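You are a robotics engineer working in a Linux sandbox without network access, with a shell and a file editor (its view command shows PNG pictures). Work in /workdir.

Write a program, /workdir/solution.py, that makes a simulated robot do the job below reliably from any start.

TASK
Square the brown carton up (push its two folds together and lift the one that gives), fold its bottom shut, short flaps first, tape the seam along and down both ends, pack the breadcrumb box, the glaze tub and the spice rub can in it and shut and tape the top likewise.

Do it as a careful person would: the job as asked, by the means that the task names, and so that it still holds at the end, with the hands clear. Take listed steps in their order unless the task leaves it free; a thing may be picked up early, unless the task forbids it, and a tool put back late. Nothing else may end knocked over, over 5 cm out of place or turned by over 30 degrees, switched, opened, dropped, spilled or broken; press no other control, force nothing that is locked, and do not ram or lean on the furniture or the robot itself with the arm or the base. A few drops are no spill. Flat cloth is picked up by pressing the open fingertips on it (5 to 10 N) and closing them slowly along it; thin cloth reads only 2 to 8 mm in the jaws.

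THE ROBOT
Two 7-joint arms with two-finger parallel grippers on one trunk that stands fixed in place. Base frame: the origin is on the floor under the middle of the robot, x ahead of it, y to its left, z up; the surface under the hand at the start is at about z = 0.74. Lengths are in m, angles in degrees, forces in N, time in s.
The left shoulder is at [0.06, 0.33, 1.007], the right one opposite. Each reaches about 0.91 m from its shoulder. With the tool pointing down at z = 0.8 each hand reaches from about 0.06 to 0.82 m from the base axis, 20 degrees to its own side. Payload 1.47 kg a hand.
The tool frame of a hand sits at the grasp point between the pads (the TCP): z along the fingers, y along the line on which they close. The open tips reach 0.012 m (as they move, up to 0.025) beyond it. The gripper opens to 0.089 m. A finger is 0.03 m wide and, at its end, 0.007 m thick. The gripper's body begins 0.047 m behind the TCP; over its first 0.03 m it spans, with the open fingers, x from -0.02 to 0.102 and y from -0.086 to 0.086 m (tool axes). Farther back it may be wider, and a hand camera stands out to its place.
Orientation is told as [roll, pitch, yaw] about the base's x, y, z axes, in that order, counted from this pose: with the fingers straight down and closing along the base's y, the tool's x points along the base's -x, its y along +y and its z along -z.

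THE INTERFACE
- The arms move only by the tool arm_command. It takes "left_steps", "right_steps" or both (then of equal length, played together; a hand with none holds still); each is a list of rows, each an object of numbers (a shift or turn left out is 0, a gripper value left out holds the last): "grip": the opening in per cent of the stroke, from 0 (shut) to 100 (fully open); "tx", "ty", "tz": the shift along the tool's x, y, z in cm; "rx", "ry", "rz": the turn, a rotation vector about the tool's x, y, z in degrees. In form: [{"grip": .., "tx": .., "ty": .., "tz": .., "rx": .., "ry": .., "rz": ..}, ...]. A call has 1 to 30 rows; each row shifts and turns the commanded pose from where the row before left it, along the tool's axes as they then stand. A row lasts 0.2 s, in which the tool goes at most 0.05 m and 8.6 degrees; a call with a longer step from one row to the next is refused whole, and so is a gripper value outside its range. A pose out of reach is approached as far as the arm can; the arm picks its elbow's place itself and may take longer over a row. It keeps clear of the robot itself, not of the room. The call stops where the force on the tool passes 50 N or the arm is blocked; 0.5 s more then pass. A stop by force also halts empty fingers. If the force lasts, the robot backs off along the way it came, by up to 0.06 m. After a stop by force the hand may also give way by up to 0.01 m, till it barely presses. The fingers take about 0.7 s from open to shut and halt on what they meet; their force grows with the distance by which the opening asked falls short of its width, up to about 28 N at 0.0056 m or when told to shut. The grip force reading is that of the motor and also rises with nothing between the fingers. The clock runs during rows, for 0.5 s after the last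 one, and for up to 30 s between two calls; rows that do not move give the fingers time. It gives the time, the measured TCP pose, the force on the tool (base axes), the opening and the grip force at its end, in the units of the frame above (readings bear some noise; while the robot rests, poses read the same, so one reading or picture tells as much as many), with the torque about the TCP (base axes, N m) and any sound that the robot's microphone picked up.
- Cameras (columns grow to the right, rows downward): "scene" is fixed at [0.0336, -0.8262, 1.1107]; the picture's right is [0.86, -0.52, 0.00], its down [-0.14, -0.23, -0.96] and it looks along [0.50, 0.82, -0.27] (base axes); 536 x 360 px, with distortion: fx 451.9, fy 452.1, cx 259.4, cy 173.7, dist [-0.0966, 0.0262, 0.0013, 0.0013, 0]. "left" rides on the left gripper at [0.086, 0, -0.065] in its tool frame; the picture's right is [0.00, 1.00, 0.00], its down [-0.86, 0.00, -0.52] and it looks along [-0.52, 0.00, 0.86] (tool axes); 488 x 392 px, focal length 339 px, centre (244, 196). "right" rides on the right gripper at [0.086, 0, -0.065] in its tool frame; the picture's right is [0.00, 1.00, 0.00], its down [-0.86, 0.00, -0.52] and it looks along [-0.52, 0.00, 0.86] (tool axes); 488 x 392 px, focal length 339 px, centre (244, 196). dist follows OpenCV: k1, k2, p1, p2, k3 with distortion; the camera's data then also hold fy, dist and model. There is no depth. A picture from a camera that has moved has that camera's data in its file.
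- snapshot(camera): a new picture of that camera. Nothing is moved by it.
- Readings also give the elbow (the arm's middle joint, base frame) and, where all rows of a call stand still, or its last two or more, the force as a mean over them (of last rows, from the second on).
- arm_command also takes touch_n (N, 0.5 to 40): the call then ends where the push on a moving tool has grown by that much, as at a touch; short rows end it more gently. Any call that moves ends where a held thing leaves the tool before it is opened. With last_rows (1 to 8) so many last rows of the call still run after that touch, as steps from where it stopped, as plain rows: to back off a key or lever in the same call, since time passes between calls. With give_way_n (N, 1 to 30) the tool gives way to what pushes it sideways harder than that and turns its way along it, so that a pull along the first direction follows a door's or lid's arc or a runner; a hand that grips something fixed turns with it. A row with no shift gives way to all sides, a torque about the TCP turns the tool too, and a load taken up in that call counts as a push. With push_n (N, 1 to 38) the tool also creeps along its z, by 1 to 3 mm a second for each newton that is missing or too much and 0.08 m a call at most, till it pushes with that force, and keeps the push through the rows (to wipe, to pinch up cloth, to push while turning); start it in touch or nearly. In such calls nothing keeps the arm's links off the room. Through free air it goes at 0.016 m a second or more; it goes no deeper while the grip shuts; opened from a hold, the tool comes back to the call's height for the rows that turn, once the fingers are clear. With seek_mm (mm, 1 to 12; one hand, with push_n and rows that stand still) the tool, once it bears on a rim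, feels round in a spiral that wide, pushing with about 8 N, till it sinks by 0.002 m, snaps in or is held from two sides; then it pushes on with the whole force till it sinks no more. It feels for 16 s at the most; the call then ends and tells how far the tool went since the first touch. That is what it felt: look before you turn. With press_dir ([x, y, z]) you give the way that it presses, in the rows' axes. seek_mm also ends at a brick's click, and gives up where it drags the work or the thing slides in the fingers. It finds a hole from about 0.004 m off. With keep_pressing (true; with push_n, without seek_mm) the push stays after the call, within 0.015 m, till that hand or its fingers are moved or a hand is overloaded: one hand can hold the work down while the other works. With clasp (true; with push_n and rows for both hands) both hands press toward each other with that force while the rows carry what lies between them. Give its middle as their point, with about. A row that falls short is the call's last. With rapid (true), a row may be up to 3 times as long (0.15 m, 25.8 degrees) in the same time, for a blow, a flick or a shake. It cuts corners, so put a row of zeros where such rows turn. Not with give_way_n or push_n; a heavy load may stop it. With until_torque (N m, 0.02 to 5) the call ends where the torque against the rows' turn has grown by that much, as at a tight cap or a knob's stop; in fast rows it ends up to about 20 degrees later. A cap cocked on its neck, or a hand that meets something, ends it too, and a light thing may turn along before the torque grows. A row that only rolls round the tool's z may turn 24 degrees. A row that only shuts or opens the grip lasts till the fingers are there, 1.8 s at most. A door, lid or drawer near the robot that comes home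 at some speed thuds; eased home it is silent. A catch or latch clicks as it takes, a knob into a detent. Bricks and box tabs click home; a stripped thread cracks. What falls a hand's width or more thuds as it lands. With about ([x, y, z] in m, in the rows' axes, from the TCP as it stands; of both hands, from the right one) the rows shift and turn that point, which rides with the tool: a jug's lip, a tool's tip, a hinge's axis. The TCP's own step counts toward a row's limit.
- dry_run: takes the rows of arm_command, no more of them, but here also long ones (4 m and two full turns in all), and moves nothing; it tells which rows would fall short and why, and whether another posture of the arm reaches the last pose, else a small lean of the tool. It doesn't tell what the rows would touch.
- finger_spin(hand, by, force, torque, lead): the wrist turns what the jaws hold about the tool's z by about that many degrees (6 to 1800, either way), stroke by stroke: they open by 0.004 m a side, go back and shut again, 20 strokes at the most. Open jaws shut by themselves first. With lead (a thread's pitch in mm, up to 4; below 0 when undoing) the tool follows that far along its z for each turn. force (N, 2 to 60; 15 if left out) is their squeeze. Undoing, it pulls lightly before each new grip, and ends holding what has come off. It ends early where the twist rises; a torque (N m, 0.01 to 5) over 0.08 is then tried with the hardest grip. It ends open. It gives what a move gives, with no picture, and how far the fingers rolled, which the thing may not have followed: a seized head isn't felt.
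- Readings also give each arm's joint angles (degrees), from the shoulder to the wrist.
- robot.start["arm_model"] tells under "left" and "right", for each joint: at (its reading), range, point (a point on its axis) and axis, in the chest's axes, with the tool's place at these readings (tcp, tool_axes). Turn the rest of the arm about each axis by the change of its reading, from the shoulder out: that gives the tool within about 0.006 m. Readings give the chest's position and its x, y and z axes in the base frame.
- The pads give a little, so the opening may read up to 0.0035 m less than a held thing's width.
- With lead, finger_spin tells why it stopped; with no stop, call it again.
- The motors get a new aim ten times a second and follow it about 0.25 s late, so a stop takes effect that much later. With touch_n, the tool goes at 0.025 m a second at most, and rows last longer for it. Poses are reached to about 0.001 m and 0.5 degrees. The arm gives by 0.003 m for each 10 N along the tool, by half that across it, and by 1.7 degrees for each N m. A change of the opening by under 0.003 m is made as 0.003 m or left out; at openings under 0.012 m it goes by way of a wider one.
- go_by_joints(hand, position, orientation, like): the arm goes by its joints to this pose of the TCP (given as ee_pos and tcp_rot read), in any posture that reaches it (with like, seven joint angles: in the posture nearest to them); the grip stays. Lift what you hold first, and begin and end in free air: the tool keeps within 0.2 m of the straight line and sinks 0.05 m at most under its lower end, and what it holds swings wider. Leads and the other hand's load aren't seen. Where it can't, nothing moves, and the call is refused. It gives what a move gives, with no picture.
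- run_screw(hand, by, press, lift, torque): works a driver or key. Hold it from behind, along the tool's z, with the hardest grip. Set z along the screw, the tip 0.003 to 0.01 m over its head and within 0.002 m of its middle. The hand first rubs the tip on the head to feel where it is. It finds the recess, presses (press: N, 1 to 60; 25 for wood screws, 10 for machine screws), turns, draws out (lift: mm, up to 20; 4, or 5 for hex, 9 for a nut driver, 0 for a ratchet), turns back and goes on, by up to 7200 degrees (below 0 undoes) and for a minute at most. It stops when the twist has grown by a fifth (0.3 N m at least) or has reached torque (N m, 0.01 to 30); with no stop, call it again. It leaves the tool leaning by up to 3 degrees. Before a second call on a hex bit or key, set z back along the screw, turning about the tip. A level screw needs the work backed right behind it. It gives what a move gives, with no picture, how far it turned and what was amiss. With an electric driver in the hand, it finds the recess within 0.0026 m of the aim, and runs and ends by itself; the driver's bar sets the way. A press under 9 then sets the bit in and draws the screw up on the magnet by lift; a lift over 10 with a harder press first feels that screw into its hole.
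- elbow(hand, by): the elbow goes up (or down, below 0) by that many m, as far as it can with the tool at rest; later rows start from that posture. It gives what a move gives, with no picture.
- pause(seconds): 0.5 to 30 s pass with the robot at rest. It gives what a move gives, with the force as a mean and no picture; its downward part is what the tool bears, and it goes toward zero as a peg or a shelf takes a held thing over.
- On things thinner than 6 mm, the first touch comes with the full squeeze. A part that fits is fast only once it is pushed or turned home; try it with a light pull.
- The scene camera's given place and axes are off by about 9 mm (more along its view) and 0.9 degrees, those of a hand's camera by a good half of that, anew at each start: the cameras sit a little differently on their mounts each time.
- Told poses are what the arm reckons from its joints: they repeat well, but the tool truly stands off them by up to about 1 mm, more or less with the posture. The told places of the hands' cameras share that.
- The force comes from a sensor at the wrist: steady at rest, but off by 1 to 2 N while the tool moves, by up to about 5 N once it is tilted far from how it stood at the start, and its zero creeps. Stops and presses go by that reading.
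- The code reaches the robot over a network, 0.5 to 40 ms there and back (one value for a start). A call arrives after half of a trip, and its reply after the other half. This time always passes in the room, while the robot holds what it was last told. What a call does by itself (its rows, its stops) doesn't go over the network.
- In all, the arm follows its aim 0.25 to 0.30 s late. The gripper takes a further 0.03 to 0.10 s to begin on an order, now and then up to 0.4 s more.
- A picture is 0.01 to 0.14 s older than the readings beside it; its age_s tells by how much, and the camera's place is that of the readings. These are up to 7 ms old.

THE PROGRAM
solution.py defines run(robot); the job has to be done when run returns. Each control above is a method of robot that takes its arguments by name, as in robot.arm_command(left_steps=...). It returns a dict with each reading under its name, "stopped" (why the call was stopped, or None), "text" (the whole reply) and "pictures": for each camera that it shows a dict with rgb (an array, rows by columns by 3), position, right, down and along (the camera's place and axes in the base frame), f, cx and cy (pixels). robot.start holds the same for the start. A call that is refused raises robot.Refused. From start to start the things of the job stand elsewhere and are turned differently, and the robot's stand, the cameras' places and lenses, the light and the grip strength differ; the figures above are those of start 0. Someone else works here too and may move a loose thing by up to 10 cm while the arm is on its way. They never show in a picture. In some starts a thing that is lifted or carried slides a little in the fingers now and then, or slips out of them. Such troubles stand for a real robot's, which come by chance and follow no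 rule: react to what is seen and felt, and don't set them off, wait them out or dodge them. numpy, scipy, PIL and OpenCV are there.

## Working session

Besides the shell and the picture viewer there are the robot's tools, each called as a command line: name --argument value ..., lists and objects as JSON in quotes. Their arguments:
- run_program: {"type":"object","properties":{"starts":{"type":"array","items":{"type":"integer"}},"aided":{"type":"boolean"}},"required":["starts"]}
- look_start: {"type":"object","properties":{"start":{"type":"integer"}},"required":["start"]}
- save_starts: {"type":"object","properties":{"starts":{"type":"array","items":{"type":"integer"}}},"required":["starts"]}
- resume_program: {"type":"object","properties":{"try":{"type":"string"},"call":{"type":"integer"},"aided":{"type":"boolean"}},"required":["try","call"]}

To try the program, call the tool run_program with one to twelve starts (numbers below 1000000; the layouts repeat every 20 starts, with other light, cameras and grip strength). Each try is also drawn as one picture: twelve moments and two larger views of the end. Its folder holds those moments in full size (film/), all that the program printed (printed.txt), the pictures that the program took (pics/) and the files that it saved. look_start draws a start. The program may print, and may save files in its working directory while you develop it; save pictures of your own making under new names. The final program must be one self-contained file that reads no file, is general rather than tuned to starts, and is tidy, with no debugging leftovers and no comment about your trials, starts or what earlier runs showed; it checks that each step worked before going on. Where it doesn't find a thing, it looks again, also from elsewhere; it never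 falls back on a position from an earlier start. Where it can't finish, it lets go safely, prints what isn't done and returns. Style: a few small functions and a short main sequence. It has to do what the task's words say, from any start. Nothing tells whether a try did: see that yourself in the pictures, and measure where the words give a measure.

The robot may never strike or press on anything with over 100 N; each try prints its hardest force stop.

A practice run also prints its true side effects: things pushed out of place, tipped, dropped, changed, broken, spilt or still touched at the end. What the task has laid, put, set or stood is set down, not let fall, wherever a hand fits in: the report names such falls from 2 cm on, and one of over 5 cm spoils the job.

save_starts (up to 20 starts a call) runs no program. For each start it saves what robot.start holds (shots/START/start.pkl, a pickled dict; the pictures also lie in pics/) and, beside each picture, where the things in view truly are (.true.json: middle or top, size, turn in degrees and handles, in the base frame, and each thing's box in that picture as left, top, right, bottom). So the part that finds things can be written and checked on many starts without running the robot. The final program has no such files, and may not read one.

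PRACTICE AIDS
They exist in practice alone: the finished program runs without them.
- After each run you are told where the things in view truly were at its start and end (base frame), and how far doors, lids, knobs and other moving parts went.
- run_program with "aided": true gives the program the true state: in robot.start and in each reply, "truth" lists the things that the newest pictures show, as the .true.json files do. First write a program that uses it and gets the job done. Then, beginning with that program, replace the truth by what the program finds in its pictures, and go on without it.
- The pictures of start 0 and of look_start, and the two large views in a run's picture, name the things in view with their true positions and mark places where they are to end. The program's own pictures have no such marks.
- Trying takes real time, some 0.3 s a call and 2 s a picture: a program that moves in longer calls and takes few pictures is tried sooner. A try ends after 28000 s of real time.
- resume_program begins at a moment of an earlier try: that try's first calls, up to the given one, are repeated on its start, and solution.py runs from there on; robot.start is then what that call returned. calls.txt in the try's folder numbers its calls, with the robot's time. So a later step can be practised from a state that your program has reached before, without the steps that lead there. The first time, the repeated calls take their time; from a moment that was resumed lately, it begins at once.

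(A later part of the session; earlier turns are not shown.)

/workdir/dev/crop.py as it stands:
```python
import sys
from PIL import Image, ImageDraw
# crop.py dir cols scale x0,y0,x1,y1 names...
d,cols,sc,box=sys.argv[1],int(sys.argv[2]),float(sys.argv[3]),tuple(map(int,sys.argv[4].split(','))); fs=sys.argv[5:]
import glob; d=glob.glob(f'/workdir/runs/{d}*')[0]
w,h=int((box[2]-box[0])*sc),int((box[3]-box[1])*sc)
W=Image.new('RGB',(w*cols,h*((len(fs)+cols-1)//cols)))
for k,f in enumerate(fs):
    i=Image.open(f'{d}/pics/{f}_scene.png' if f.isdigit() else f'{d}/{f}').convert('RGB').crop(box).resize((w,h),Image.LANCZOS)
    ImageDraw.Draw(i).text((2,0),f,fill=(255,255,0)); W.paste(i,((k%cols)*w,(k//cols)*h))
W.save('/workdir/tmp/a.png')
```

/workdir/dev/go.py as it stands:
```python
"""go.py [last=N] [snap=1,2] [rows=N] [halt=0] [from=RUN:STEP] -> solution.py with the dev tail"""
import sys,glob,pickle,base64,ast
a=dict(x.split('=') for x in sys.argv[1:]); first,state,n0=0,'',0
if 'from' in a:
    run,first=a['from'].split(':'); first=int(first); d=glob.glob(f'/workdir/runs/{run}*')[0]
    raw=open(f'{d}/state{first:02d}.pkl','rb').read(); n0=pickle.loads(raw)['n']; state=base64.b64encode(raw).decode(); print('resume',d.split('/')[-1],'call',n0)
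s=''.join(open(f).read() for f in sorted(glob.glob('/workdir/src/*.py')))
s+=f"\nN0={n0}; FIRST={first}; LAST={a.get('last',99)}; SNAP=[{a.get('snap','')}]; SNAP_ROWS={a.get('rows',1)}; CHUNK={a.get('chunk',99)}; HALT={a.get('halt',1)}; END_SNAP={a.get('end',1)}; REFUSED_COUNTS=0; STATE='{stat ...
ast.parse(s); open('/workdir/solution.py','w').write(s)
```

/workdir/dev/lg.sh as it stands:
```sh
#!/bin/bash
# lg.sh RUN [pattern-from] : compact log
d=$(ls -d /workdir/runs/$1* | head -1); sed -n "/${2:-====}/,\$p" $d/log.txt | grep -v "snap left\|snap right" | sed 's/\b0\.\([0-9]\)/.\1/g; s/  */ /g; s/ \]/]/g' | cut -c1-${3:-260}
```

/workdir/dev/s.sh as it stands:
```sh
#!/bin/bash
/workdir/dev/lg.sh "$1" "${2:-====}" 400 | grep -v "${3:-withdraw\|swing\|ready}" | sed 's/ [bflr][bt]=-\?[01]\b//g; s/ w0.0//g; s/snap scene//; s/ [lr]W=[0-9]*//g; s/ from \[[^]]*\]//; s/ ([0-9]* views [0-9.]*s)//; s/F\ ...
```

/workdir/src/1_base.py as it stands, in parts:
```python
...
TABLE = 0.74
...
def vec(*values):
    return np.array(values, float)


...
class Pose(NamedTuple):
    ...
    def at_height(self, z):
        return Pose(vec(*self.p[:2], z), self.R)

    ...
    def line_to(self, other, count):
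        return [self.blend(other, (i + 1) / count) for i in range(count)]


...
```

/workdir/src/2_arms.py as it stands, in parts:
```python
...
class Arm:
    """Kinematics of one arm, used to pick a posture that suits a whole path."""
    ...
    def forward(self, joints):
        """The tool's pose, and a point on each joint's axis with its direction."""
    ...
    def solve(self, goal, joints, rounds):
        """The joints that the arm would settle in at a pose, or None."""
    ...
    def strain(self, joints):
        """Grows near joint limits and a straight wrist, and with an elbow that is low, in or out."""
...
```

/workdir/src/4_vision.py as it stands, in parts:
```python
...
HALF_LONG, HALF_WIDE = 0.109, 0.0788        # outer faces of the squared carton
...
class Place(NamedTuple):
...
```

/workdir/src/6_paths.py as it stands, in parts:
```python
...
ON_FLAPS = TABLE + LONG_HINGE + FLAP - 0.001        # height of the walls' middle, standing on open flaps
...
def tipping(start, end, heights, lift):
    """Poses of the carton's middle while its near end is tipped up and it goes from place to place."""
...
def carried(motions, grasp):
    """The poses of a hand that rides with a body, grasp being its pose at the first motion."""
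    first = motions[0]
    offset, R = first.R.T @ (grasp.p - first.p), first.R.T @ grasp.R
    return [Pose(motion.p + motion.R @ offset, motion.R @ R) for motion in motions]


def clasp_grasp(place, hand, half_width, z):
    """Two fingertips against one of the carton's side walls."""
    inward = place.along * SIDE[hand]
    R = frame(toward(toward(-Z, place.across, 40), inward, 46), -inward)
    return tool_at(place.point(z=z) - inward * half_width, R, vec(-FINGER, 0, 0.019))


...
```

resume_program --try "036_start0" --call 160 --aided true

```text
start 0: the program ran to its end; ended at 325 s after 100 calls; force stops 0; side effects: none; picture: runs/038_start0/film.png
truly, at the start (base frame, m): brown carton middle [0.364, -0.026, 0.742], turned -80.0 degrees; breadcrumb box middle [0.248, 0.148, 0.76], turned 167.0 degrees; brown carton inside top [0.32, -0.034, 0.818], turned -80.0 degrees; glaze tub middle [0.482, 0.167, 0.761], turned 135.0 degrees; spice rub can middle [0.387, 0.211, 0.758], turned 71.0 degrees; brown carton back top flap middle [0.477, -0.159, 0.751], turned to 0.0 degrees (shut 90.0, open 0.0); brown carton back wall middle [0.389, -0.174, 0.751], turned to 178.0 degrees (shut 90.0, open 0.0); brown carton right top flap middle [0.478, -0.189, 0.744], turned to -0.0 degrees (shut 90.0, open 0.0); brown carton right wall middle [0.395, -0.204, 0.744], turned to 2.0 degrees (shut 90.0, open 0.0); brown carton left top flap middle [0.443, 0.018, 0.748], turned to 0.0 degrees (shut 90.0, open 0.0); brown carton front top flap middle [0.452, -0.011, 0.742], turned to 0.0 degrees (shut 90.0, open 0.0); brown carton back bottom flap middle [0.302, -0.189, 0.751], turned to 0.0 degrees (shut 90.0, open 0.0); brown carton left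 wall middle [0.359, 0.004, 0.748], turned to 2.0 degrees (shut 90.0, open 0.0); brown carton right bottom flap middle [0.311, -0.218, 0.744], turned to -0.0 degrees (shut 90.0, open 0.0); carton leaflet middle [0.703, -0.194, 0.873], turned -90.0 degrees; brown carton front bottom flap middle [0.277, -0.041, 0.742], turned to 0.0 degrees (shut 90.0, open 0.0)
truly, at the end (base frame, m): brown carton middle [0.376, -0.049, 0.866], turned -157.0 degrees; breadcrumb box middle [0.248, 0.148, 0.76], turned 167.0 degrees; brown carton inside top [0.405, -0.12, 0.911], turned -157.0 degrees; glaze tub middle [0.482, 0.167, 0.761], turned 135.0 degrees; spice rub can middle [0.387, 0.211, 0.758], turned 71.0 degrees; brown carton right bottom flap middle [0.34, -0.149, 0.913], turned to 90.0 degrees (shut 90.0, open 0.0); brown carton back bottom flap middle [0.414, -0.158, 0.917], turned to 90.0 degrees (shut 90.0, open 0.0); brown carton front bottom flap middle [0.391, -0.084, 0.917], turned to 90.3 degrees (shut 90.0, open 0.0); brown carton left bottom flap middle [0.465, -0.093, 0.913], turned to 90.0 degrees (shut 90.0, open 0.0); brown carton right wall middle [0.304, -0.162, 0.866], turned to 87.5 degrees (shut 90.0, open 0.0); brown carton back wall middle [0.429, -0.193, 0.866], turned to 92.5 degrees (shut 90.0, open 0.0); brown carton left wall middle [0.501, -0.08, 0.866], turned to 87.5 degrees (shut 90.0, open 0.0); brown carton right top flap middle [0.304, -0.162, 0.782], turned to -0.0 degrees (shut 90.0, open 0.0); brown carton front top flap middle [0.376, -0.048, 0.778], turned to -0.4 degrees (shut 90.0, open 0.0); brown carton back top flap middle [0.429, -0.192, 0.778], turned to 0.8 degrees (shut 90.0, open 0.0)
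truly, parts that move: brown carton back top flap turns from 90 (shut) to 0 (open) degrees: 0 at the start, 0 to 2.6 on the way, 0.8 at the end; brown carton back wall turns from 90 (shut) to 0 (open) degrees: 178 at the start, 92.5 to 178 on the way, 92.5 at the end; brown carton right top flap turns from 90 (shut) to 0 (open) degrees: -0 at the start, -0 to -0 on the way, -0 at the end; brown carton right wall turns from 90 (shut) to 0 (open) degrees: 2 at the start, 2 to 87.5 on the way, 87.5 at the end; brown carton left top flap turns from 90 (shut) to 0 (open) degrees: 0 at the start, 0 to 0 on the way, 0 at the end; brown carton front top flap turns from 90 (shut) to 0 (open) degrees: 0 at the start, -0.4 to 0.9 on the way, -0.4 at the end; brown carton back bottom flap turns from 90 (shut) to 0 (open) degrees: 0 at the start, 0 to 90.3 on the way, 90 at the end; brown carton left wall turns from 90 (shut) to 0 (open) degrees: 2 at the start, 2 to 87.5 on the way, 87.5 at the end
```

```bash
cd /workdir; dev/s.sh 038 "==== 6" "withdraw\|swing" 210; ls runs/038_start0/pics | grep scene.png | tr '\n' ' '
```

```text
==== 6 tape the bottom (after call 160)
164 201.9 tape>approach>ready l5 |L [.318 -.148 1.018] w44.4 |R [.42 -.28 1.177] 
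 FIT#1 tape>approach carton[0/1] .65 [ .398 -.119 -158.599] TRUE mid=[ .398 -.12 .866] yaw=-159.0 tilt=90 bb=53 bt=2 bW=92 fb=42 lb=88 rb=89
166 203.6 tape l1 |L [.318 -.148 1.006] w44.4 |R [.42 -.28 1.177] 
167 205.5 tape l7 |L [.319 -.149 .949] F[.4 .8 8.2] w45.1 |R [.42 -.28 1.177] 
168 mid=[ .398 -.119 .866] yaw=-159.0 tilt=90 bb=86 bW=92 fb=86 lb=90 rb=90
169 206.3 tape>press>shift l1 |L [.319 -.149 .947] F[.3 .9 8.5] w45.1 |R [.42 -.28 1.177] 
170 207.6 tape>press>shift l1 |L [.318 -.15 .945] F[-.5 .8 10.1] w44.9 |R [.42 -.28 1.177] 
171 208.4 tape>press>shift l1 |L [.318 -.15 .945] F[-.4 1.7 12.3] w45.1 |R [.42 -.28 1.177] 
172 209.2 tape>press>shift l1 |L [.319 -.151 .945] F[-.4 2. 13.9] w45.1 |R [.42 -.28 1.177] 
173 209.9 tape>press>shift l1 |L [.319 -.15 .944] F[0. 1. 14.9] w45.1 |R [.42 -.28 1.177] 
175 215.8 tape>approach>ready r5 |L [.319 -.15 .944] F[-.3 1.5 15.] w45.1 |R [.386 -.49 .891] w44.9
 FIT#2 tape>approach tape gun[0/1] .88 [ .402 -.46 35.944] TRUE [.405, -.457, .769] yaw=36.0 tilt=0
177 218.3 tape r9 |L [.319 -.15 .944] F[-.3 1.2 14.7] w45.1 |R [.386 -.491 .77] w44.9
178 mid=[ .399 -.121 .866] yaw=-159.0 tilt=90 bb=90 bt=3 bW=92 fb=90 lb=90 rb=90
179 219.3 tape>take>grip r1 |L [.319 -.15 .944] F[-.2 1.2 14.7] w45.1 |R [.387 -.491 .77] w22.0
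180 225.9 tape r30 |L [.319 -.151 .944] F[0. 1.1 15.] w45.5 |R [.57 -.054 1.153] F[.5 -.4 -4.1] w22.0
181 mid=[ .399 -.121 .866] yaw=-159.0 tilt=90 bb=90 bt=3 bW=92 fb=90 lb=90 rb=90
182 227.7 tape r6 |L [.319 -.151 .944] F[-.2 1.2 15.1] w45.5 |R [.57 -.054 1.038] F[.2 .4 -3.8] w22.0
183 mid=[ .399 -.121 .866] yaw=-159.0 tilt=90 bb=90 bt=3 bW=93 fb=90 lb=90 rb=90
184 228.5 tape>roll>press>shift r1 |L [.319 -.151 .944] F[.1 1.1 15.] w45.5 |R [.567 -.055 1.038] F[.3 .4 -3.9] w22.0
185 229.2 tape>roll>press>shift r1 |L [.319 -.151 .944] F[0. 1.1 14.9] w45.5 |R [.565 -.056 1.039] F[.2 .3 -4.] w22.0
186 230.0 tape>roll>press>shift r1 |L [.319 -.151 .944] F[-.1 1.2 15.] w45.5 |R [.562 -.057 1.039] F[.2 .2 -4.2] w22.0
187 230.8 tape>roll>press>shift r1 |L [.319 -.151 .944] F[-.1 1.2 15.] w45.5 |R [.559 -.058 1.038] F[.4 .1 -4.] w22.0
188 231.6 tape>roll>press>shift r1 |L [.319 -.151 .944] F[0. 1.2 14.9] w45.5 |R [.557 -.059 1.038] F[.2 .3 -4.] w22.0
189 232.3 tape>roll>press>shift r1 |L [.319 -.151 .944] F[0. 1.1 14.9] w45.5 |R [.555 -.059 1.039] F[1.6 .7 -3.9] w22.0
190 233.1 tape>roll>press>shift r1 |L [.318 -.151 .944] F[-.5 .9 14.9] w45.5 |R [.553 -.061 1.039] F[2.8 1.2 -4.] w22.0
191 233.9 tape>roll>press>shift r1 |L [.318 -.151 .944] F[-.7 1. 15.1] w45.5 |R [.552 -.061 1.039] F[3.6 1.5 -3.6] w22.0
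192 234.7 tape>roll>press>shift r1 |L [.318 -.151 .944] F[-1. 1. 15.] w45.5 |R [.551 -.062 1.039] F[4.2 1.8 -3.4] w22.0
193 235.4 tape>roll>press>shift r1 |L [.317 -.151 .944] F[-1.5 .9 15.1] w45.5 |R [.55 -.062 1.039] F[4.9 2. -3.4] w22.0
194 236.2 tape>roll>press>shift r1 |L [.317 -.151 .944] F[-1.4 .8 15.] w45.5 |R [.55 -.062 1.039] F[5.2 2. -3.4] w22.0
195 236.9 tape>roll>press>shift r1 |L [.317 -.151 .944] F[-1.7 .8 15.1] w45.5 |R [.549 -.063 1.039] F[5.3 2.1 -3.4] w22.0
196 237.7 tape>roll>press>shift r1 |L [.317 -.151 .944] F[-1.9 .7 15.1] w45.5 |R [.548 -.063 1.04] F[5.6 2.4 -3.3] w22.0
197 238.5 tape>roll>press>shift r1 |L [.317 -.151 .944] F[-2.2 .5 15.] w45.5 |R [.547 -.063 1.039] F[5.6 2.3 -3.9] w22.4
198 239.3 tape>roll>press>shift r1 |L [.317 -.151 .944] F[-2.1 .7 15.2] w45.5 |R [.546 -.064 1.039] F[5.9 2.4 -3.5] w22.4
199 240.0 tape>roll>press>shift r1 |L [.317 -.151 .944] F[-2.2 .7 15.] w45.5 |R [.545 -.064 1.04] F[6. 2.7 -3.5] w22.4
200 240.8 tape>roll>press>shift r1 |L [.317 -.151 .944] F[-2.1 .6 15.1] w45.5 |R [.544 -.064 1.039] F[6.2 2.3 -3.3] w22.9
201 241.6 tape>roll>press>shift r1 |L [.317 -.151 .944] F[-2.3 .7 15.1] w45.5 |R [.543 -.065 1.04] F[6.1 2.6 -3.5] w22.9
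202 242.3 tape>roll>press>shift r1 |L [.317 -.151 .944] F[-2.3 .6 15.2] w45.5 |R [.542 -.065 1.039] F[6.6 2.5 -3.4] w22.9
203 244.9 tape>roll r10 |L [.317 -.151 .944] F[-2.3 .4 15.] w45.5 |R [.543 -.064 1.094] F[3.8 1.3 -3.8] w22.9 heard: rip, rip
204 mid=[ .397 -.121 .868] yaw=-158.0 tilt=90 bb=90 bt=3 bW=93 fb=90 lb=90 rb=90
205 247.1 tape r8 |L [.318 -.151 .944] F[-.3 .8 14.8] w45.5 |R [.541 -.065 1.105] F[.3 .5 -2.9] w22.0
206 mid=[ .398 -.121 .866] yaw=-158.0 tilt=90 bb=90 bt=3 bW=93 fb=90 lb=90 rb=90
207 247.9 tape>roll>press>shift r1 |L [.318 -.151 .944] F[-.2 .7 14.7] w45.5 |R [.541 -.064 1.105] F[1.1 .4 1.1] w22.0 heard: rip
208 248.7 tape>roll>press>shift r1 |L [.318 -.151 .944] F[-.1 .7 14.6] w45.5 |R [.541 -.064 1.104] F[1.2 .2 4.] w22.0
209 252.2 tape>roll r15 |L [.318 -.15 .944] F[-.1 .6 14.6] w45.1 |R [.458 -.095 1.107] F[1.7 1.3 13.2] w22.0 heard: rip, rip
210 mid=[ .398 -.121 .866] yaw=-158.0 tilt=90 bb=90 bt=3 bW=93 fb=90 lb=90 rb=90
214 263.4 tape>ready l5 |L [.376 -.005 1.004] w53.7 |R [.459 -.095 1.107] w22.0
215 264.7 tape l4 |L [.397 -.062 .952] F[-.4 1.1 1.1] w53.7 |R [.459 -.096 1.107] F[.8 -1.2 -.5] w22.0
216 mid=[ .398 -.12 .866] yaw=-158.0 tilt=90 bb=90 bt=2 bW=93 fb=90 lb=90 rb=90
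217 265.5 tape>press>shift l1 |L [.396 -.061 .949] F[-.2 1.8 1.1] w53.7 |R [.459 -.095 1.107] F[.7 -1.2 -.8] w22.0
218 266.3 tape>press>shift l1 |L [.396 -.061 .945] w53.7 |R [.459 -.095 1.107] F[.2 -.3 -1.4] w22.0
219 267.1 tape>press>shift l1 |L [.396 -.061 .945] F[-1.5 1.6 5.8] w53.9 |R [.459 -.095 1.107] F[.2 -.3 -1.5] w22.0
220 268.9 tape>press>shift l1 |L [.398 -.062 .945] F[.6 0. 8.8] w50.8 |R [.458 -.095 1.107] F[.2 -.2 -3.2] w22.0
221 269.7 tape>press>shift l1 |L [.398 -.062 .944] F[-1.4 1.5 13.2] w54.3 |R [.458 -.095 1.107] F[0. -.9 -2.4] w22.0
222 270.5 tape>press>shift l1 |L [.398 -.062 .944] F[-1.2 2.6 13.7] w54.3 |R [.459 -.095 1.107] F[-.1 -1. -2.5] w22.0
223 271.3 tape>press>shift l1 |L [.398 -.063 .944] F[-2.2 2.2 15.4] w54.8 |R [.458 -.095 1.107] F[-.1 -1.1 -2.7] w22.0
224 272.0 tape>roll>press>shift r1 |L [.398 -.063 .944] F[-1.9 2. 15.4] w54.8 |R [.458 -.095 1.107] F[.7 -1. 2.3] w22.0
225 278.6 tape>roll r30 |L [.396 -.065 .944] F[-4. .2 16.1] w54.3 |R [.298 -.155 1.096] F[1.2 .2 4.9] w24.9 heard: rip, rip, rip
226 mid=[ .395 -.125 .866] yaw=-159.0 tilt=90 bb=90 bt=2 bW=93 fb=90 lb=90 rb=90
227 282.2 tape>roll r15 |L [.397 -.065 .944] F[-3.6 -.1 16.] w54.3 |R [.215 -.186 1.079] F[.8 .1 1.2] w22.9 heard: rip, rip
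228 mid=[ .395 -.125 .866] yaw=-159.0 tilt=90 bb=90 bt=2 bW=93 fb=90 lb=90 rb=90
229 287.2 tape r22 |L [.397 -.065 .944] F[-3.5 .1 16.1] w54.3 |R [.181 -.199 1.053] F[1.6 .2 -2.] w22.0
230 mid=[ .395 -.125 .866] yaw=-159.0 tilt=90 bb=90 bt=2 bW=93 fb=90 lb=90 rb=90
231 288.0 tape>roll>press>shift r1 |L [.397 -.065 .944] F[-3.5 .5 16.3] w54.3 |R [.184 -.197 1.053] F[-1.8 -.9 -3.2] w22.0
232 288.7 tape>roll>press>shift r1 |L [.397 -.065 .944] F[-2.9 -.3 16.] w54.3 |R [.185 -.197 1.052] F[-2.7 -1.2 -3.3] w22.0
233 289.5 tape>roll>press>shift r1 |L [.398 -.065 .944] F[-2.4 -.3 15.4] w54.3 |R [.186 -.196 1.053] F[-2.9 -1.1 -3.2] w22.0
234 290.3 tape>roll>press>shift r1 |L [.398 -.065 .944] F[-1.6 -.5 15.4] w54.3 |R [.188 -.196 1.053] F[-3.1 -.8 -3.6] w22.0
235 291.0 tape>roll>press>shift r1 |L [.398 -.065 .944] F[-1.5 -.3 15.4] w53.9 |R [.189 -.195 1.052] F[-3.5 -1.2 -3.5] w22.0 heard: rip
236 291.8 tape>roll>press>shift r1 |L [.399 -.064 .944] F[-.7 -.2 15.3] w53.9 |R [.19 -.195 1.052] F[-4.4 -1.5 -2.7] w22.0
237 292.6 tape>roll>press>shift r1 |L [.399 -.064 .944] F[-.7 -.2 15.1] w53.9 |R [.19 -.195 1.052] F[-4. -1.5 -3.3] w22.0
238 293.4 tape>roll>press>shift r1 |L [.399 -.064 .944] F[-.3 -.1 14.9] w53.9 |R [.191 -.194 1.052] F[-5. -2.1 -2.3] w22.0
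239 294.1 tape>roll>press>shift r1 |L [.399 -.064 .944] F[-.1 0. 15.] w53.9 |R [.192 -.194 1.052] F[-5.5 -2.5 -2.1] w22.0
240 294.9 tape>roll>press>shift r1 |L [.399 -.064 .944] F[-.1 .2 14.9] w53.9 |R [.193 -.194 1.053] F[-5.6 -2.5 -2.] w22.4
241 295.7 tape>roll>press>shift r1 |L [.399 -.064 .944] F[0. .1 14.8] w53.9 |R [.194 -.193 1.053] F[-5.7 -2.6 -1.9] w22.4
242 299.0 tape>roll r14 |L [.401 -.062 .944] F[3. 1.4 13.7] w53.9 |R [.218 -.184 1.022] F[-9.8 -4.3 1.6] w22.9 heard: rip, snap
243 mid=[ .403 -.121 .866] yaw=-158.0 tilt=90 bb=90 bW=93 fb=90 lb=90 rb=90
244 300.2 tape r3 |L [.401 -.062 .944] F[2.3 1.5 14.2] w53.9 |R [.195 -.194 1.025] F[.2 .2 -3.9] w22.0
245 mid=[ .403 -.121 .866] yaw=-158.0 tilt=90 bb=90 bW=93 fb=90 lb=90 rb=90
246 307.0 tape r30 |L [.401 -.063 .944] F[2. 1.4 14.1] w53.9 |R [.396 -.477 1.008] F[-.1 .4 -4.] w22.0
247 mid=[ .403 -.121 .866] yaw=-158.0 tilt=90 bb=90 bW=93 fb=90 lb=90 rb=90
248 309.1 tape r8 |L [.401 -.063 .944] F[1.9 1.6 13.8] w53.9 |R [.387 -.49 .788] F[-.1 .1 -4.4] w22.0
249 mid=[ .403 -.121 .866] yaw=-158.0 tilt=90 bb=90 bW=93 fb=90 lb=90 rb=90
250 311.1 tape r8 touch_n=4 |L [.401 -.062 .945] F[0. 1.3 3.] w53.2 |R [.388 -.49 .77] F[-.4 0. -2.4] w22.0 STOP stopped in row 7 (right hand): the force on the tool changed by as much as was asked; the command
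251 mid=[ .403 -.121 .866] yaw=-158.0 tilt=90 bb=90 bW=92 fb=90 lb=90 rb=90
252 312.1 tape>release>grip r1 |L [.401 -.062 .945] F[1.2 .7 2.7] w53.2 |R [.388 -.49 .77] w44.9
253 313.2 tape>shift l2 |L [.39 -.034 .994] w52.8 |R [.388 -.49 .77] w44.9
 FIT#3 tape>find>identify carton[0/2] .84 [ .4 -.121 -157.776] TRUE mid=[ .402 -.121 .866] yaw=-157.0 tilt=90 bb=90 bW=92 fb=90 lb=90 rb=90
 FIT#4 tape>find>identify carton[0/1] .84 [ .4 -.12 -157.835] TRUE mid=[ .402 -.121 .866] yaw=-157.0 tilt=90 bb=90 bW=92 fb=90 lb=90 rb=90
 FIT#5 tape>find>identify carton[0/1] .81 [ .399 -.12 -157.167] TRUE mid=[ .402 -.121 .866] yaw=-157.0 tilt=90 bb=90 bW=92 fb=90 lb=90 rb=90
260 mid=[ .402 -.121 .866] yaw=-157.0 tilt=90 bb=90 bW=92 fb=90 lb=90 rb=90
191_scene.png 200_scene.png 211_scene.png 214_scene.png 216_scene.png 238_scene.png 240_scene.png 244_scene.png 250_scene.png 260_scene.png 262_scene.png 264_scene.png 277_scene.png 279_scene.png 281_scene.png 283_scene.png 285_scene.png 294_scene.png 
```

```bash
cd /workdir; ls runs/038_start0 runs/038_start0/film; python3 dev/crop.py 038 4 1.3 100,60,400,330 214 238 244 260 264 277 279 294
```

```text
runs/038_start0:
calls.txt
film
film.png
fit01.jpg
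fit01.pkl
fit02.jpg
fit02.pkl
fit03.jpg
fit03.pkl
fit04.jpg
fit04.pkl
fit05.jpg
fit05.pkl
log.txt
pics
printed.txt
solution.py
state06.pkl
state07.pkl

runs/038_start0/film:
00_192s.png
01_204s.png
02_218s.png
03_226s.png
04_240s.png
05_247s.png
06_265s.png
07_282s.png
08_299s.png
09_307s.png
10_311s.png
11_325s.png
```

View /workdir/tmp/a.png

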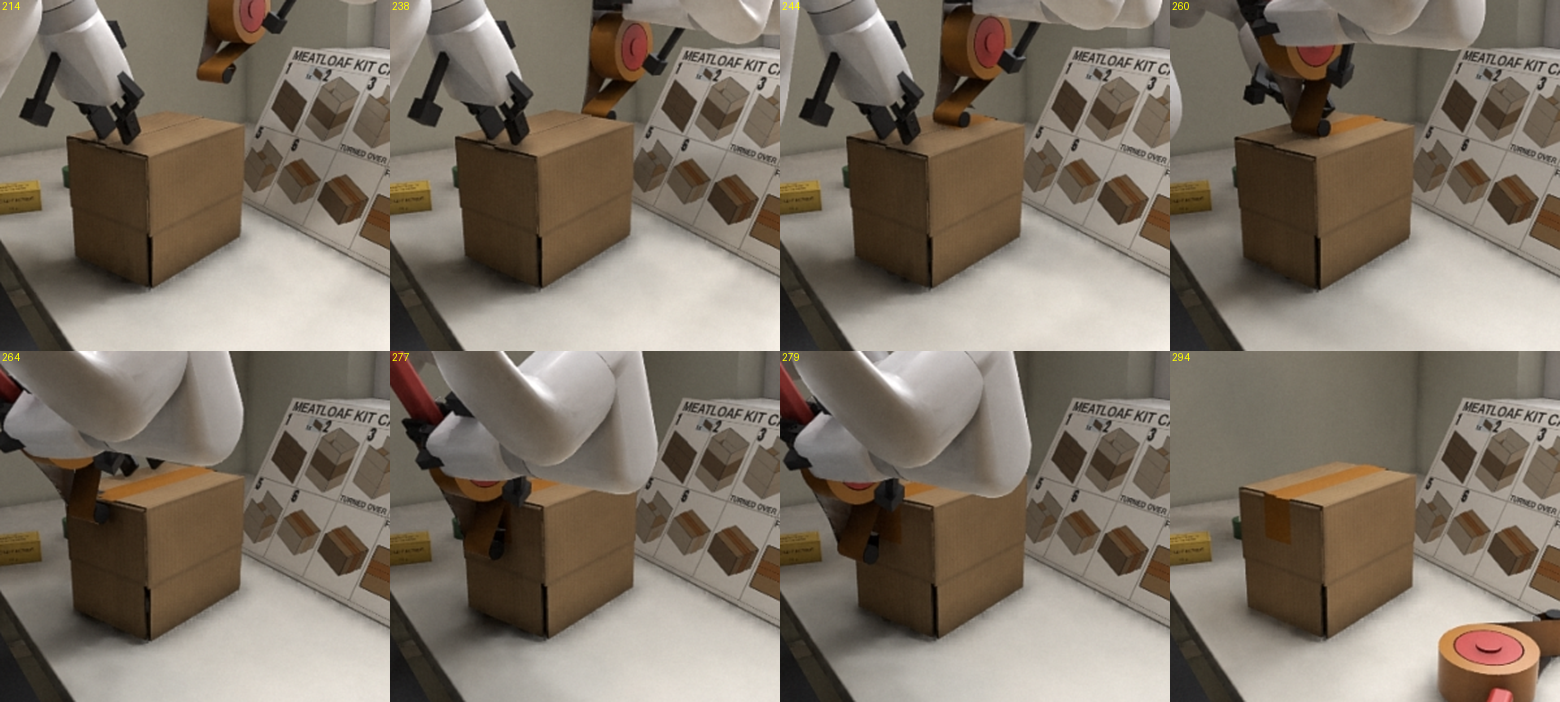

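```bash
cd /workdir; python3 dev/go.py from=038_start0:7 last=9 snap=7,8,9 rows=4 chunk=12; tail -3 runs/038_start0/calls.txt | cut -c1-150
```

```text
resume 038_start0 call 260
258 322.4 s go_by_joints
259 322.4 s snapshot
260 324.6 s snapshot
```

resume_program --try "038_start0" --call 260 --aided true

```text
start 0: the program ran to its end; ended at 341 s after 17 calls; force stops 0; side effects: kit carton is still touched; kit carton back is still touched; picture: runs/039_start0/film.png
truly, at the start (base frame, m): brown carton middle [0.364, -0.026, 0.742], turned -80.0 degrees; breadcrumb box middle [0.248, 0.148, 0.76], turned 167.0 degrees; brown carton inside top [0.32, -0.034, 0.818], turned -80.0 degrees; glaze tub middle [0.482, 0.167, 0.761], turned 135.0 degrees; spice rub can middle [0.387, 0.211, 0.758], turned 71.0 degrees; brown carton back top flap middle [0.477, -0.159, 0.751], turned to 0.0 degrees (shut 90.0, open 0.0); brown carton back wall middle [0.389, -0.174, 0.751], turned to 178.0 degrees (shut 90.0, open 0.0); brown carton right top flap middle [0.478, -0.189, 0.744], turned to -0.0 degrees (shut 90.0, open 0.0); brown carton right wall middle [0.395, -0.204, 0.744], turned to 2.0 degrees (shut 90.0, open 0.0); brown carton left top flap middle [0.443, 0.018, 0.748], turned to 0.0 degrees (shut 90.0, open 0.0); brown carton front top flap middle [0.452, -0.011, 0.742], turned to 0.0 degrees (shut 90.0, open 0.0); brown carton back bottom flap middle [0.302, -0.189, 0.751], turned to 0.0 degrees (shut 90.0, open 0.0); brown carton left wall middle [0.359, 0.004, 0.748], turned to 2.0 degrees (shut 90.0, open 0.0); brown carton right bottom flap middle [0.311, -0.218, 0.744], turned to -0.0 degrees (shut 90.0, open 0.0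); carton leaflet middle [0.703, -0.194, 0.873], turned -90.0 degrees; brown carton front bottom flap middle [0.277, -0.041, 0.742], turned to 0.0 degrees (shut 90.0, open 0.0)
truly, at the end (base frame, m): brown carton middle [0.378, -0.046, 0.88], turned -157.0 degrees; breadcrumb box middle [0.248, 0.148, 0.76], turned 167.0 degrees; brown carton inside top [0.414, -0.115, 0.924], turned -157.0 degrees; spice rub can middle [0.387, 0.211, 0.758], turned 71.0 degrees; brown carton back wall middle [0.431, -0.19, 0.879], turned to 92.5 degrees (shut 90.0, open 0.0); brown carton back bottom flap middle [0.423, -0.152, 0.93], turned to 90.0 degrees (shut 90.0, open 0.0); brown carton front bottom flap middle [0.4, -0.079, 0.93], turned to 90.3 degrees (shut 90.0, open 0.0); brown carton front top flap middle [0.367, -0.049, 0.792], turned to 0.2 degrees (shut 90.0, open 0.0); brown carton back top flap middle [0.419, -0.193, 0.791], turned to 0.8 degrees (shut 90.0, open 0.0); brown carton right bottom flap middle [0.349, -0.143, 0.936], turned to 90.0 degrees (shut 90.0, open 0.0); brown carton right wall middle [0.307, -0.159, 0.894], turned to 87.5 degrees (shut 90.0, open 0.0); brown carton left wall middle [0.503, -0.077, 0.865], turned to 87.5 degrees (shut 90.0, open 0.0); brown carton right top flap middle [0.296, -0.162, 0.81], turned to -0.0 degrees (shut 90.0, open 0.0); brown carton left top flap middle [0.491, -0.081, 0.781], turned to 0.0 degrees (shut 90.0, open 0.0); red tape gun middle [0.406, -0.455, 0.769], turned 36.0 degrees; carton leaflet middle [0.703, -0.194, 0.873], turned -90.0 degrees
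truly, parts that move: brown carton back top flap turns from 90 (shut) to 0 (open) degrees: 0 at the start, 0 to 2.6 on the way, 0.8 at the end; brown carton back wall turns from 90 (shut) to 0 (open) degrees: 178 at the start, 92.5 to 178 on the way, 92.5 at the end; brown carton right top flap turns from 90 (shut) to 0 (open) degrees: -0 at the start, -0 to -0 on the way, -0 at the end; brown carton right wall turns from 90 (shut) to 0 (open) degrees: 2 at the start, 2 to 87.5 on the way, 87.5 at the end; brown carton left top flap turns from 90 (shut) to 0 (open) degrees: 0 at the start, 0 to 0 on the way, 0 at the end; brown carton front top flap turns from 90 (shut) to 0 (open) degrees: 0 at the start, -1.5 to 0.9 on the way, 0.2 at the end; brown carton back bottom flap turns from 90 (shut) to 0 (open) degrees: 0 at the start, 0 to 90.3 on the way, 90 at the end; brown carton left wall turns from 90 (shut) to 0 (open) degrees: 2 at the start, 2 to 87.5 on the way, 87.5 at the end
!! 7 Trouble('the arm was stopped: stopped in row 4 (left hand): the arm was blocked (hand on something outside); the commanded pose is now the measured on
```

```bash
cd /workdir; dev/s.sh 039 "==== 7" "withdraw\|swing" 420; ls runs/039_start0/pics | grep scene.png | tr '\n' ' '; python3 dev/crop.py 039 3 1.0 0,0,536,360 $(ls runs/039_start0/pics | grep scene.png | tail -3 | cut -d_ -f1)
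```

```text
==== 7 lay the carton over (after call 260)
261 326.0 lay_over>tumble>approach>ready r4 |L [.421 .031 1.177] w52.8 |R [.42 -.28 1.178] w44.9
262 327.6 lay_over>tumble>approach>ready hand=left |L [.42 .03 1.128] w52.8 q[-38 -13 65 96 20 86 104] |R [.42 -.281 1.177] w44.9
263 328.9 lay_over>tumble>approach>ready hand=left |L [.42 .03 1.08] w52.8 q[-63 -42 73 98 40 95 103] |R [.42 -.281 1.177] w44.9
264 330.6 lay_over>tumble>approach>ready hand=right |L [.42 .03 1.08] w52.8 |R [.447 -.28 1.08] w44.9 q[-34 -21 34 116 12 83 46]
265 332.7 lay_over>tumble>approach>ready l8 r8 |L [.35 -.002 .996] w48.8 |R [.448 -.239 .996] w48.8
 FIT#1 lay_over>tumble>approach carton[0/1] .62 [ .398 -.116 -160.823] TRUE mid=[ .402 -.121 .866] yaw=-157.0 tilt=90 bb=90 bW=92 fb=90 rb=90
268 335.0 lay_over>tumble l3 r3 |L [.349 -.003 .868] w48.8 |R [.447 -.241 .867] w48.8
269 336.3 lay_over>tumble l4 r4 |L [.356 -.02 .869] w48.8 |R [.44 -.223 .867] w48.8
270 mid=[ .402 -.121 .866] yaw=-157.0 tilt=90 bb=90 bW=92 fb=90 rb=90
271 337.9 lay_over>tumble l1 r1 |L [.357 -.023 .868] w48.8 |R [.439 -.22 .867] w48.8
272 338.7 lay_over>tumble l1 r1 |L [.358 -.024 .868] F[.2 1.2 0.] w48.8 |R [.438 -.219 .868] w48.8
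273 339.5 lay_over>tumble l1 r1 |L [.359 -.024 .868] F[-.5 3. -.1] w48.8 |R [.438 -.219 .868] F[1. -2.7 -.4] w48.8
274 340.8 lay_over>tumble l12 r12 clasp=True push_n=5 |L [.361 -.022 .9] F[-.1 1.9 -.4] w48.8 |R [.441 -.217 .901] w48.8 STOP stopped in row 4 (left hand): the arm was blocked (hand on something outside); the commanded pose is now the measured one the left forearm leant on something, up to 14 N
275 mid=[ .405 -.117 .879] yaw=-157.0 tilt=91 bb=90 bW=92 fb=90 rb=90
!!!! Trouble('the arm was stopped: stopped in row 4 (left hand): the arm was blocked (hand on something outside); the commanded pose is now the measured one') 
276 mid=[ .404 -.118 .879] yaw=-157.0 tilt=91 bb=90 bW=92 fb=90 rb=90
277 mid=[ .404 -.118 .879] yaw=-157.0 tilt=91 bb=90 bW=92 fb=90 rb=90
300_scene.png 310_scene.png 315_scene.png 316_scene.png 317_scene.png 
```

View /workdir/tmp/a.png

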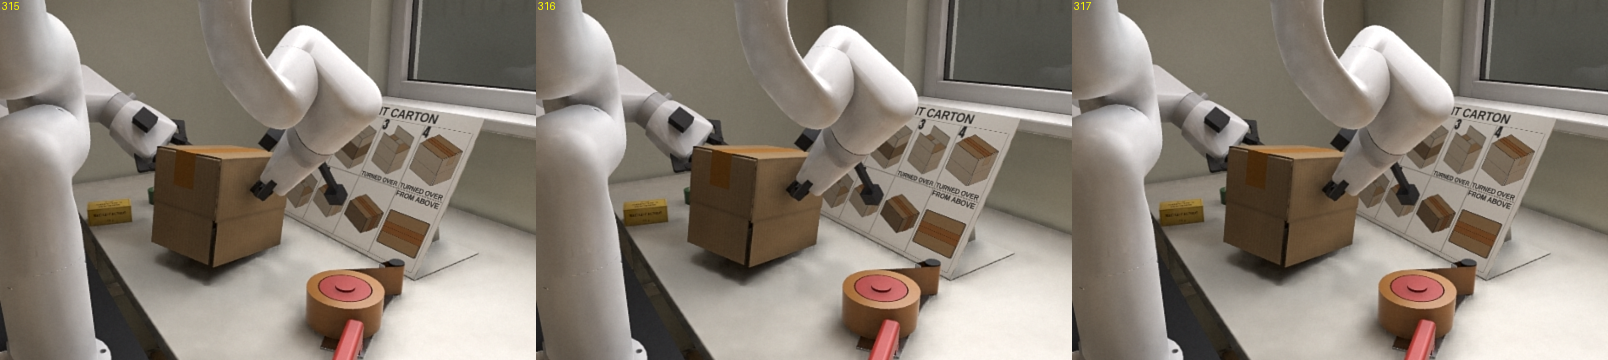

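```bash
cd /workdir; cat > dev/src.py <<'E'
import sys,glob,pickle,warnings; warnings.simplefilter('ignore')
sys.path.insert(0,'/workdir/dev')
for f in sorted(glob.glob('/workdir/src/*.py')): exec(compile(open(f).read(),f,'exec'))
np.set_printoptions(precision=3,suppress=True,linewidth=200)
START=pickle.load(open('/workdir/shots/0/start.pkl','rb'))
E
python3 - <<'E'
exec(open('/workdir/dev/src.py').read())
A=Arm(START,'left')
q=vec(-63,-42,73,98,40,95,103)
pl=Place(.399,-.12,-67.2); goal=Place(.44,-.12,-90)
m=tipping(pl,goal,(ON_FLAPS,TABLE+HALF_LONG),.02)
path=carried(m,clasp_grasp(pl,'left',HALF_WIDE,ON_FLAPS))
P0=A.forward(q)[0]
way=P0.line_to(path[0].at_height(.996),8)+path[0].at_height(.996).line_to(path[0],4)+path
for P in way:
    q=A.solve(P,q,20); _,pts,ax=A.forward(q)
    print(P.p,q.round(),'elbow',pts[3],'ax',ax[3],'out',(pts[3]+.1*ax[3])[1].round(3),'wrist',pts[5],round(A.strain(q),1))
E
cat shots/0/pics/000_scene.true.json | python3 -c "import json,sys; d=json.load(sys.stdin); print([t['name'] for t in (d if isinstance(d,list) else d.get('things',d))])"
```

```text
[0.413 0.022 1.068] [-53. -46.  67. 108.  44.  87. 102.] elbow [-0.017  0.145  1.227] ax [0.063 0.753 0.655] out 0.22 wrist [0.312 0.05  1.304] 0.8
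[0.405 0.015 1.058] [-46. -50.  62. 117.  50.  79. 100.] elbow [-0.053  0.148  1.214] ax [0.061 0.732 0.679] out 0.221 wrist [0.28  0.058 1.28 ] 0.8
[0.397 0.009 1.047] [-39. -55.  60. 125.  56.  71.  98.] elbow [-0.085  0.152  1.197] ax [0.066 0.703 0.708] out 0.223 wrist [0.25  0.064 1.253] 0.6
[0.389 0.002 1.037] [-34. -60.  59. 133.  64.  64.  96.] elbow [-0.114  0.16   1.178] ax [0.082 0.665 0.743] out 0.226 wrist [0.222 0.069 1.222] 0.5
[ 0.381 -0.005  1.027] [-28. -64.  61. 139.  72.  56.  94.] elbow [-0.14   0.17   1.159] ax [0.108 0.612 0.783] out 0.231 wrist [0.196 0.072 1.19 ] 0.4
[ 0.373 -0.012  1.017] [-24. -67.  64. 145.  82.  48.  92.] elbow [-0.161  0.182  1.141] ax [0.141 0.54  0.83 ] out 0.236 wrist [0.172 0.073 1.155] 0.4
[ 0.366 -0.019  1.006] [-20. -70.  69. 149.  94.  40.  88.] elbow [-0.178  0.193  1.123] ax [0.174 0.443 0.88 ] out 0.238 wrist [0.151 0.07  1.12 ] 0.6
[ 0.358 -0.026  0.996] [-17. -74.  75. 151. 109.  34.  83.] elbow [-0.191  0.2    1.101] ax [0.183 0.321 0.929] out 0.233 wrist [0.132 0.065 1.084] 1.0
[ 0.358 -0.026  0.964] [-18. -75.  81. 152. 117.  33.  79.] elbow [-0.191  0.194  1.09 ] ax [0.194 0.224 0.955] out 0.216 wrist [0.132 0.061 1.055] 1.3
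[ 0.358 -0.026  0.932] [-19. -77.  87. 152. 126.  33.  76.] elbow [-0.191  0.186  1.075] ax [0.195 0.119 0.973] out 0.198 wrist [0.132 0.059 1.026] 1.8
[ 0.358 -0.026  0.9  ] [-21. -80.  93. 152. 134.  33.  74.] elbow [-0.191  0.178  1.057] ax [0.19  0.01  0.982] out 0.179 wrist [0.132 0.057 0.996] 2.4
[ 0.358 -0.026  0.868] [-22. -82.  99. 151. 141.  34.  73.] elbow [-0.191  0.172  1.037] ax [ 0.183 -0.101  0.978] out 0.162 wrist [0.132 0.055 0.965] 3.3
[ 0.358 -0.026  0.868] [-22. -82.  99. 151. 141.  34.  73.] elbow [-0.191  0.172  1.037] ax [ 0.183 -0.101  0.978] out 0.162 wrist [0.132 0.055 0.965] 3.3
[ 0.358 -0.026  0.888] [-21. -80.  96. 152. 137.  33.  74.] elbow [-0.191  0.176  1.05 ] ax [ 0.19  -0.031  0.981] out 0.173 wrist [0.132 0.056 0.984] 2.7
[ 0.361 -0.026  0.899] [-23. -75.  90. 152. 131.  37.  75.] elbow [-0.181  0.171  1.08 ] ax [0.234 0.091 0.968] out 0.181 wrist [0.145 0.062 1.011] 1.9
[ 0.364 -0.026  0.908] [-24. -71.  86. 152. 126.  41.  77.] elbow [-0.169  0.169  1.107] ax [0.267 0.205 0.942] out 0.189 wrist [0.159 0.068 1.036] 1.3
[ 0.366 -0.026  0.916] [-26. -66.  81. 152. 120.  45.  79.] elbow [-0.156  0.167  1.131] ax [0.289 0.307 0.907] out 0.198 wrist [0.175 0.076 1.056] 0.8
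[ 0.373 -0.024  0.922] [-29. -62.  77. 151. 116.  51.  78.] elbow [-0.135  0.161  1.155] ax [0.293 0.417 0.86 ] out 0.203 wrist [0.199 0.088 1.077] 0.6
[ 0.379 -0.023  0.926] [-33. -57.  74. 149. 111.  57.  78.] elbow [-0.111  0.156  1.178] ax [0.289 0.512 0.809] out 0.208 wrist [0.225 0.101 1.093] 0.6
[ 0.385 -0.022  0.928] [-38. -52.  73. 147. 106.  62.  78.] elbow [-0.083  0.153  1.199] ax [0.282 0.591 0.756] out 0.212 wrist [0.253 0.112 1.105] 0.6
[ 0.391 -0.021  0.929] [-44. -47.  74. 144. 102.  67.  79.] elbow [-0.053  0.152  1.217] ax [0.275 0.656 0.703] out 0.218 wrist [0.282 0.123 1.114] 0.6
[ 0.398 -0.02   0.928] [-50. -42.  76. 141.  97.  71.  79.] elbow [-0.02   0.154  1.233] ax [0.272 0.71  0.65 ] out 0.225 wrist [0.311 0.132 1.118] 0.6
[ 0.404 -0.019  0.925] [-59. -37.  81. 137.  93.  75.  81.] elbow [0.015 0.157 1.245] ax [0.271 0.755 0.598] out 0.233 wrist [0.342 0.141 1.118] 0.6
[ 0.41  -0.018  0.92 ] [-69. -34.  88. 132.  89.  79.  82.] elbow [0.05  0.161 1.252] ax [0.27  0.788 0.553] out 0.24 wrist [0.373 0.148 1.114] 0.6
[ 0.417 -0.018  0.913] [-80. -32.  97. 128.  87.  84.  84.] elbow [0.084 0.161 1.251] ax [0.26  0.805 0.533] out 0.241 wrist [0.403 0.154 1.106] 0.8
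[ 0.423 -0.017  0.905] [-92. -34. 105. 122.  85.  91.  86.] elbow [0.115 0.154 1.241] ax [0.242 0.802 0.546] out 0.234 wrist [0.434 0.158 1.094] 1.2
[ 0.429 -0.017  0.895] [-101.  -38.  112.  117.   85.   98.   88.] elbow [0.146 0.146 1.225] ax [0.227 0.786 0.575] out 0.224 wrist [0.465 0.161 1.078] 1.7
[ 0.436 -0.017  0.883] [-109.  -43.  117.  111.   85.  104.   90.] elbow [0.175 0.14  1.205] ax [0.222 0.765 0.605] out 0.216 wrist [0.494 0.162 1.06 ] 2.1
[ 0.442 -0.017  0.871] [-116.  -48.  122.  104.   85.  110.   92.] elbow [0.204 0.138 1.183] ax [0.227 0.744 0.628] out 0.212 wrist [0.523 0.163 1.037] 2.5
[ 0.442 -0.017  0.851] [-117.  -50.  124.  104.   86.  109.   91.] elbow [0.209 0.133 1.173] ax [0.249 0.728 0.639] out 0.206 wrist [0.524 0.161 1.019] 2.7
['brown carton', 'breadcrumb box', 'brown carton inside', 'glaze tub', 'spice rub can', 'brown carton back top flap', 'brown carton back wall', 'brown carton right top flap', 'brown carton right wall', 'brown carton left top flap', 'brown carton front top flap', 'brown carton back bottom flap', 'brown carton left wall', 'brown carton right bottom flap', 'carton leaflet', 'brown carton front bottom flap']
```

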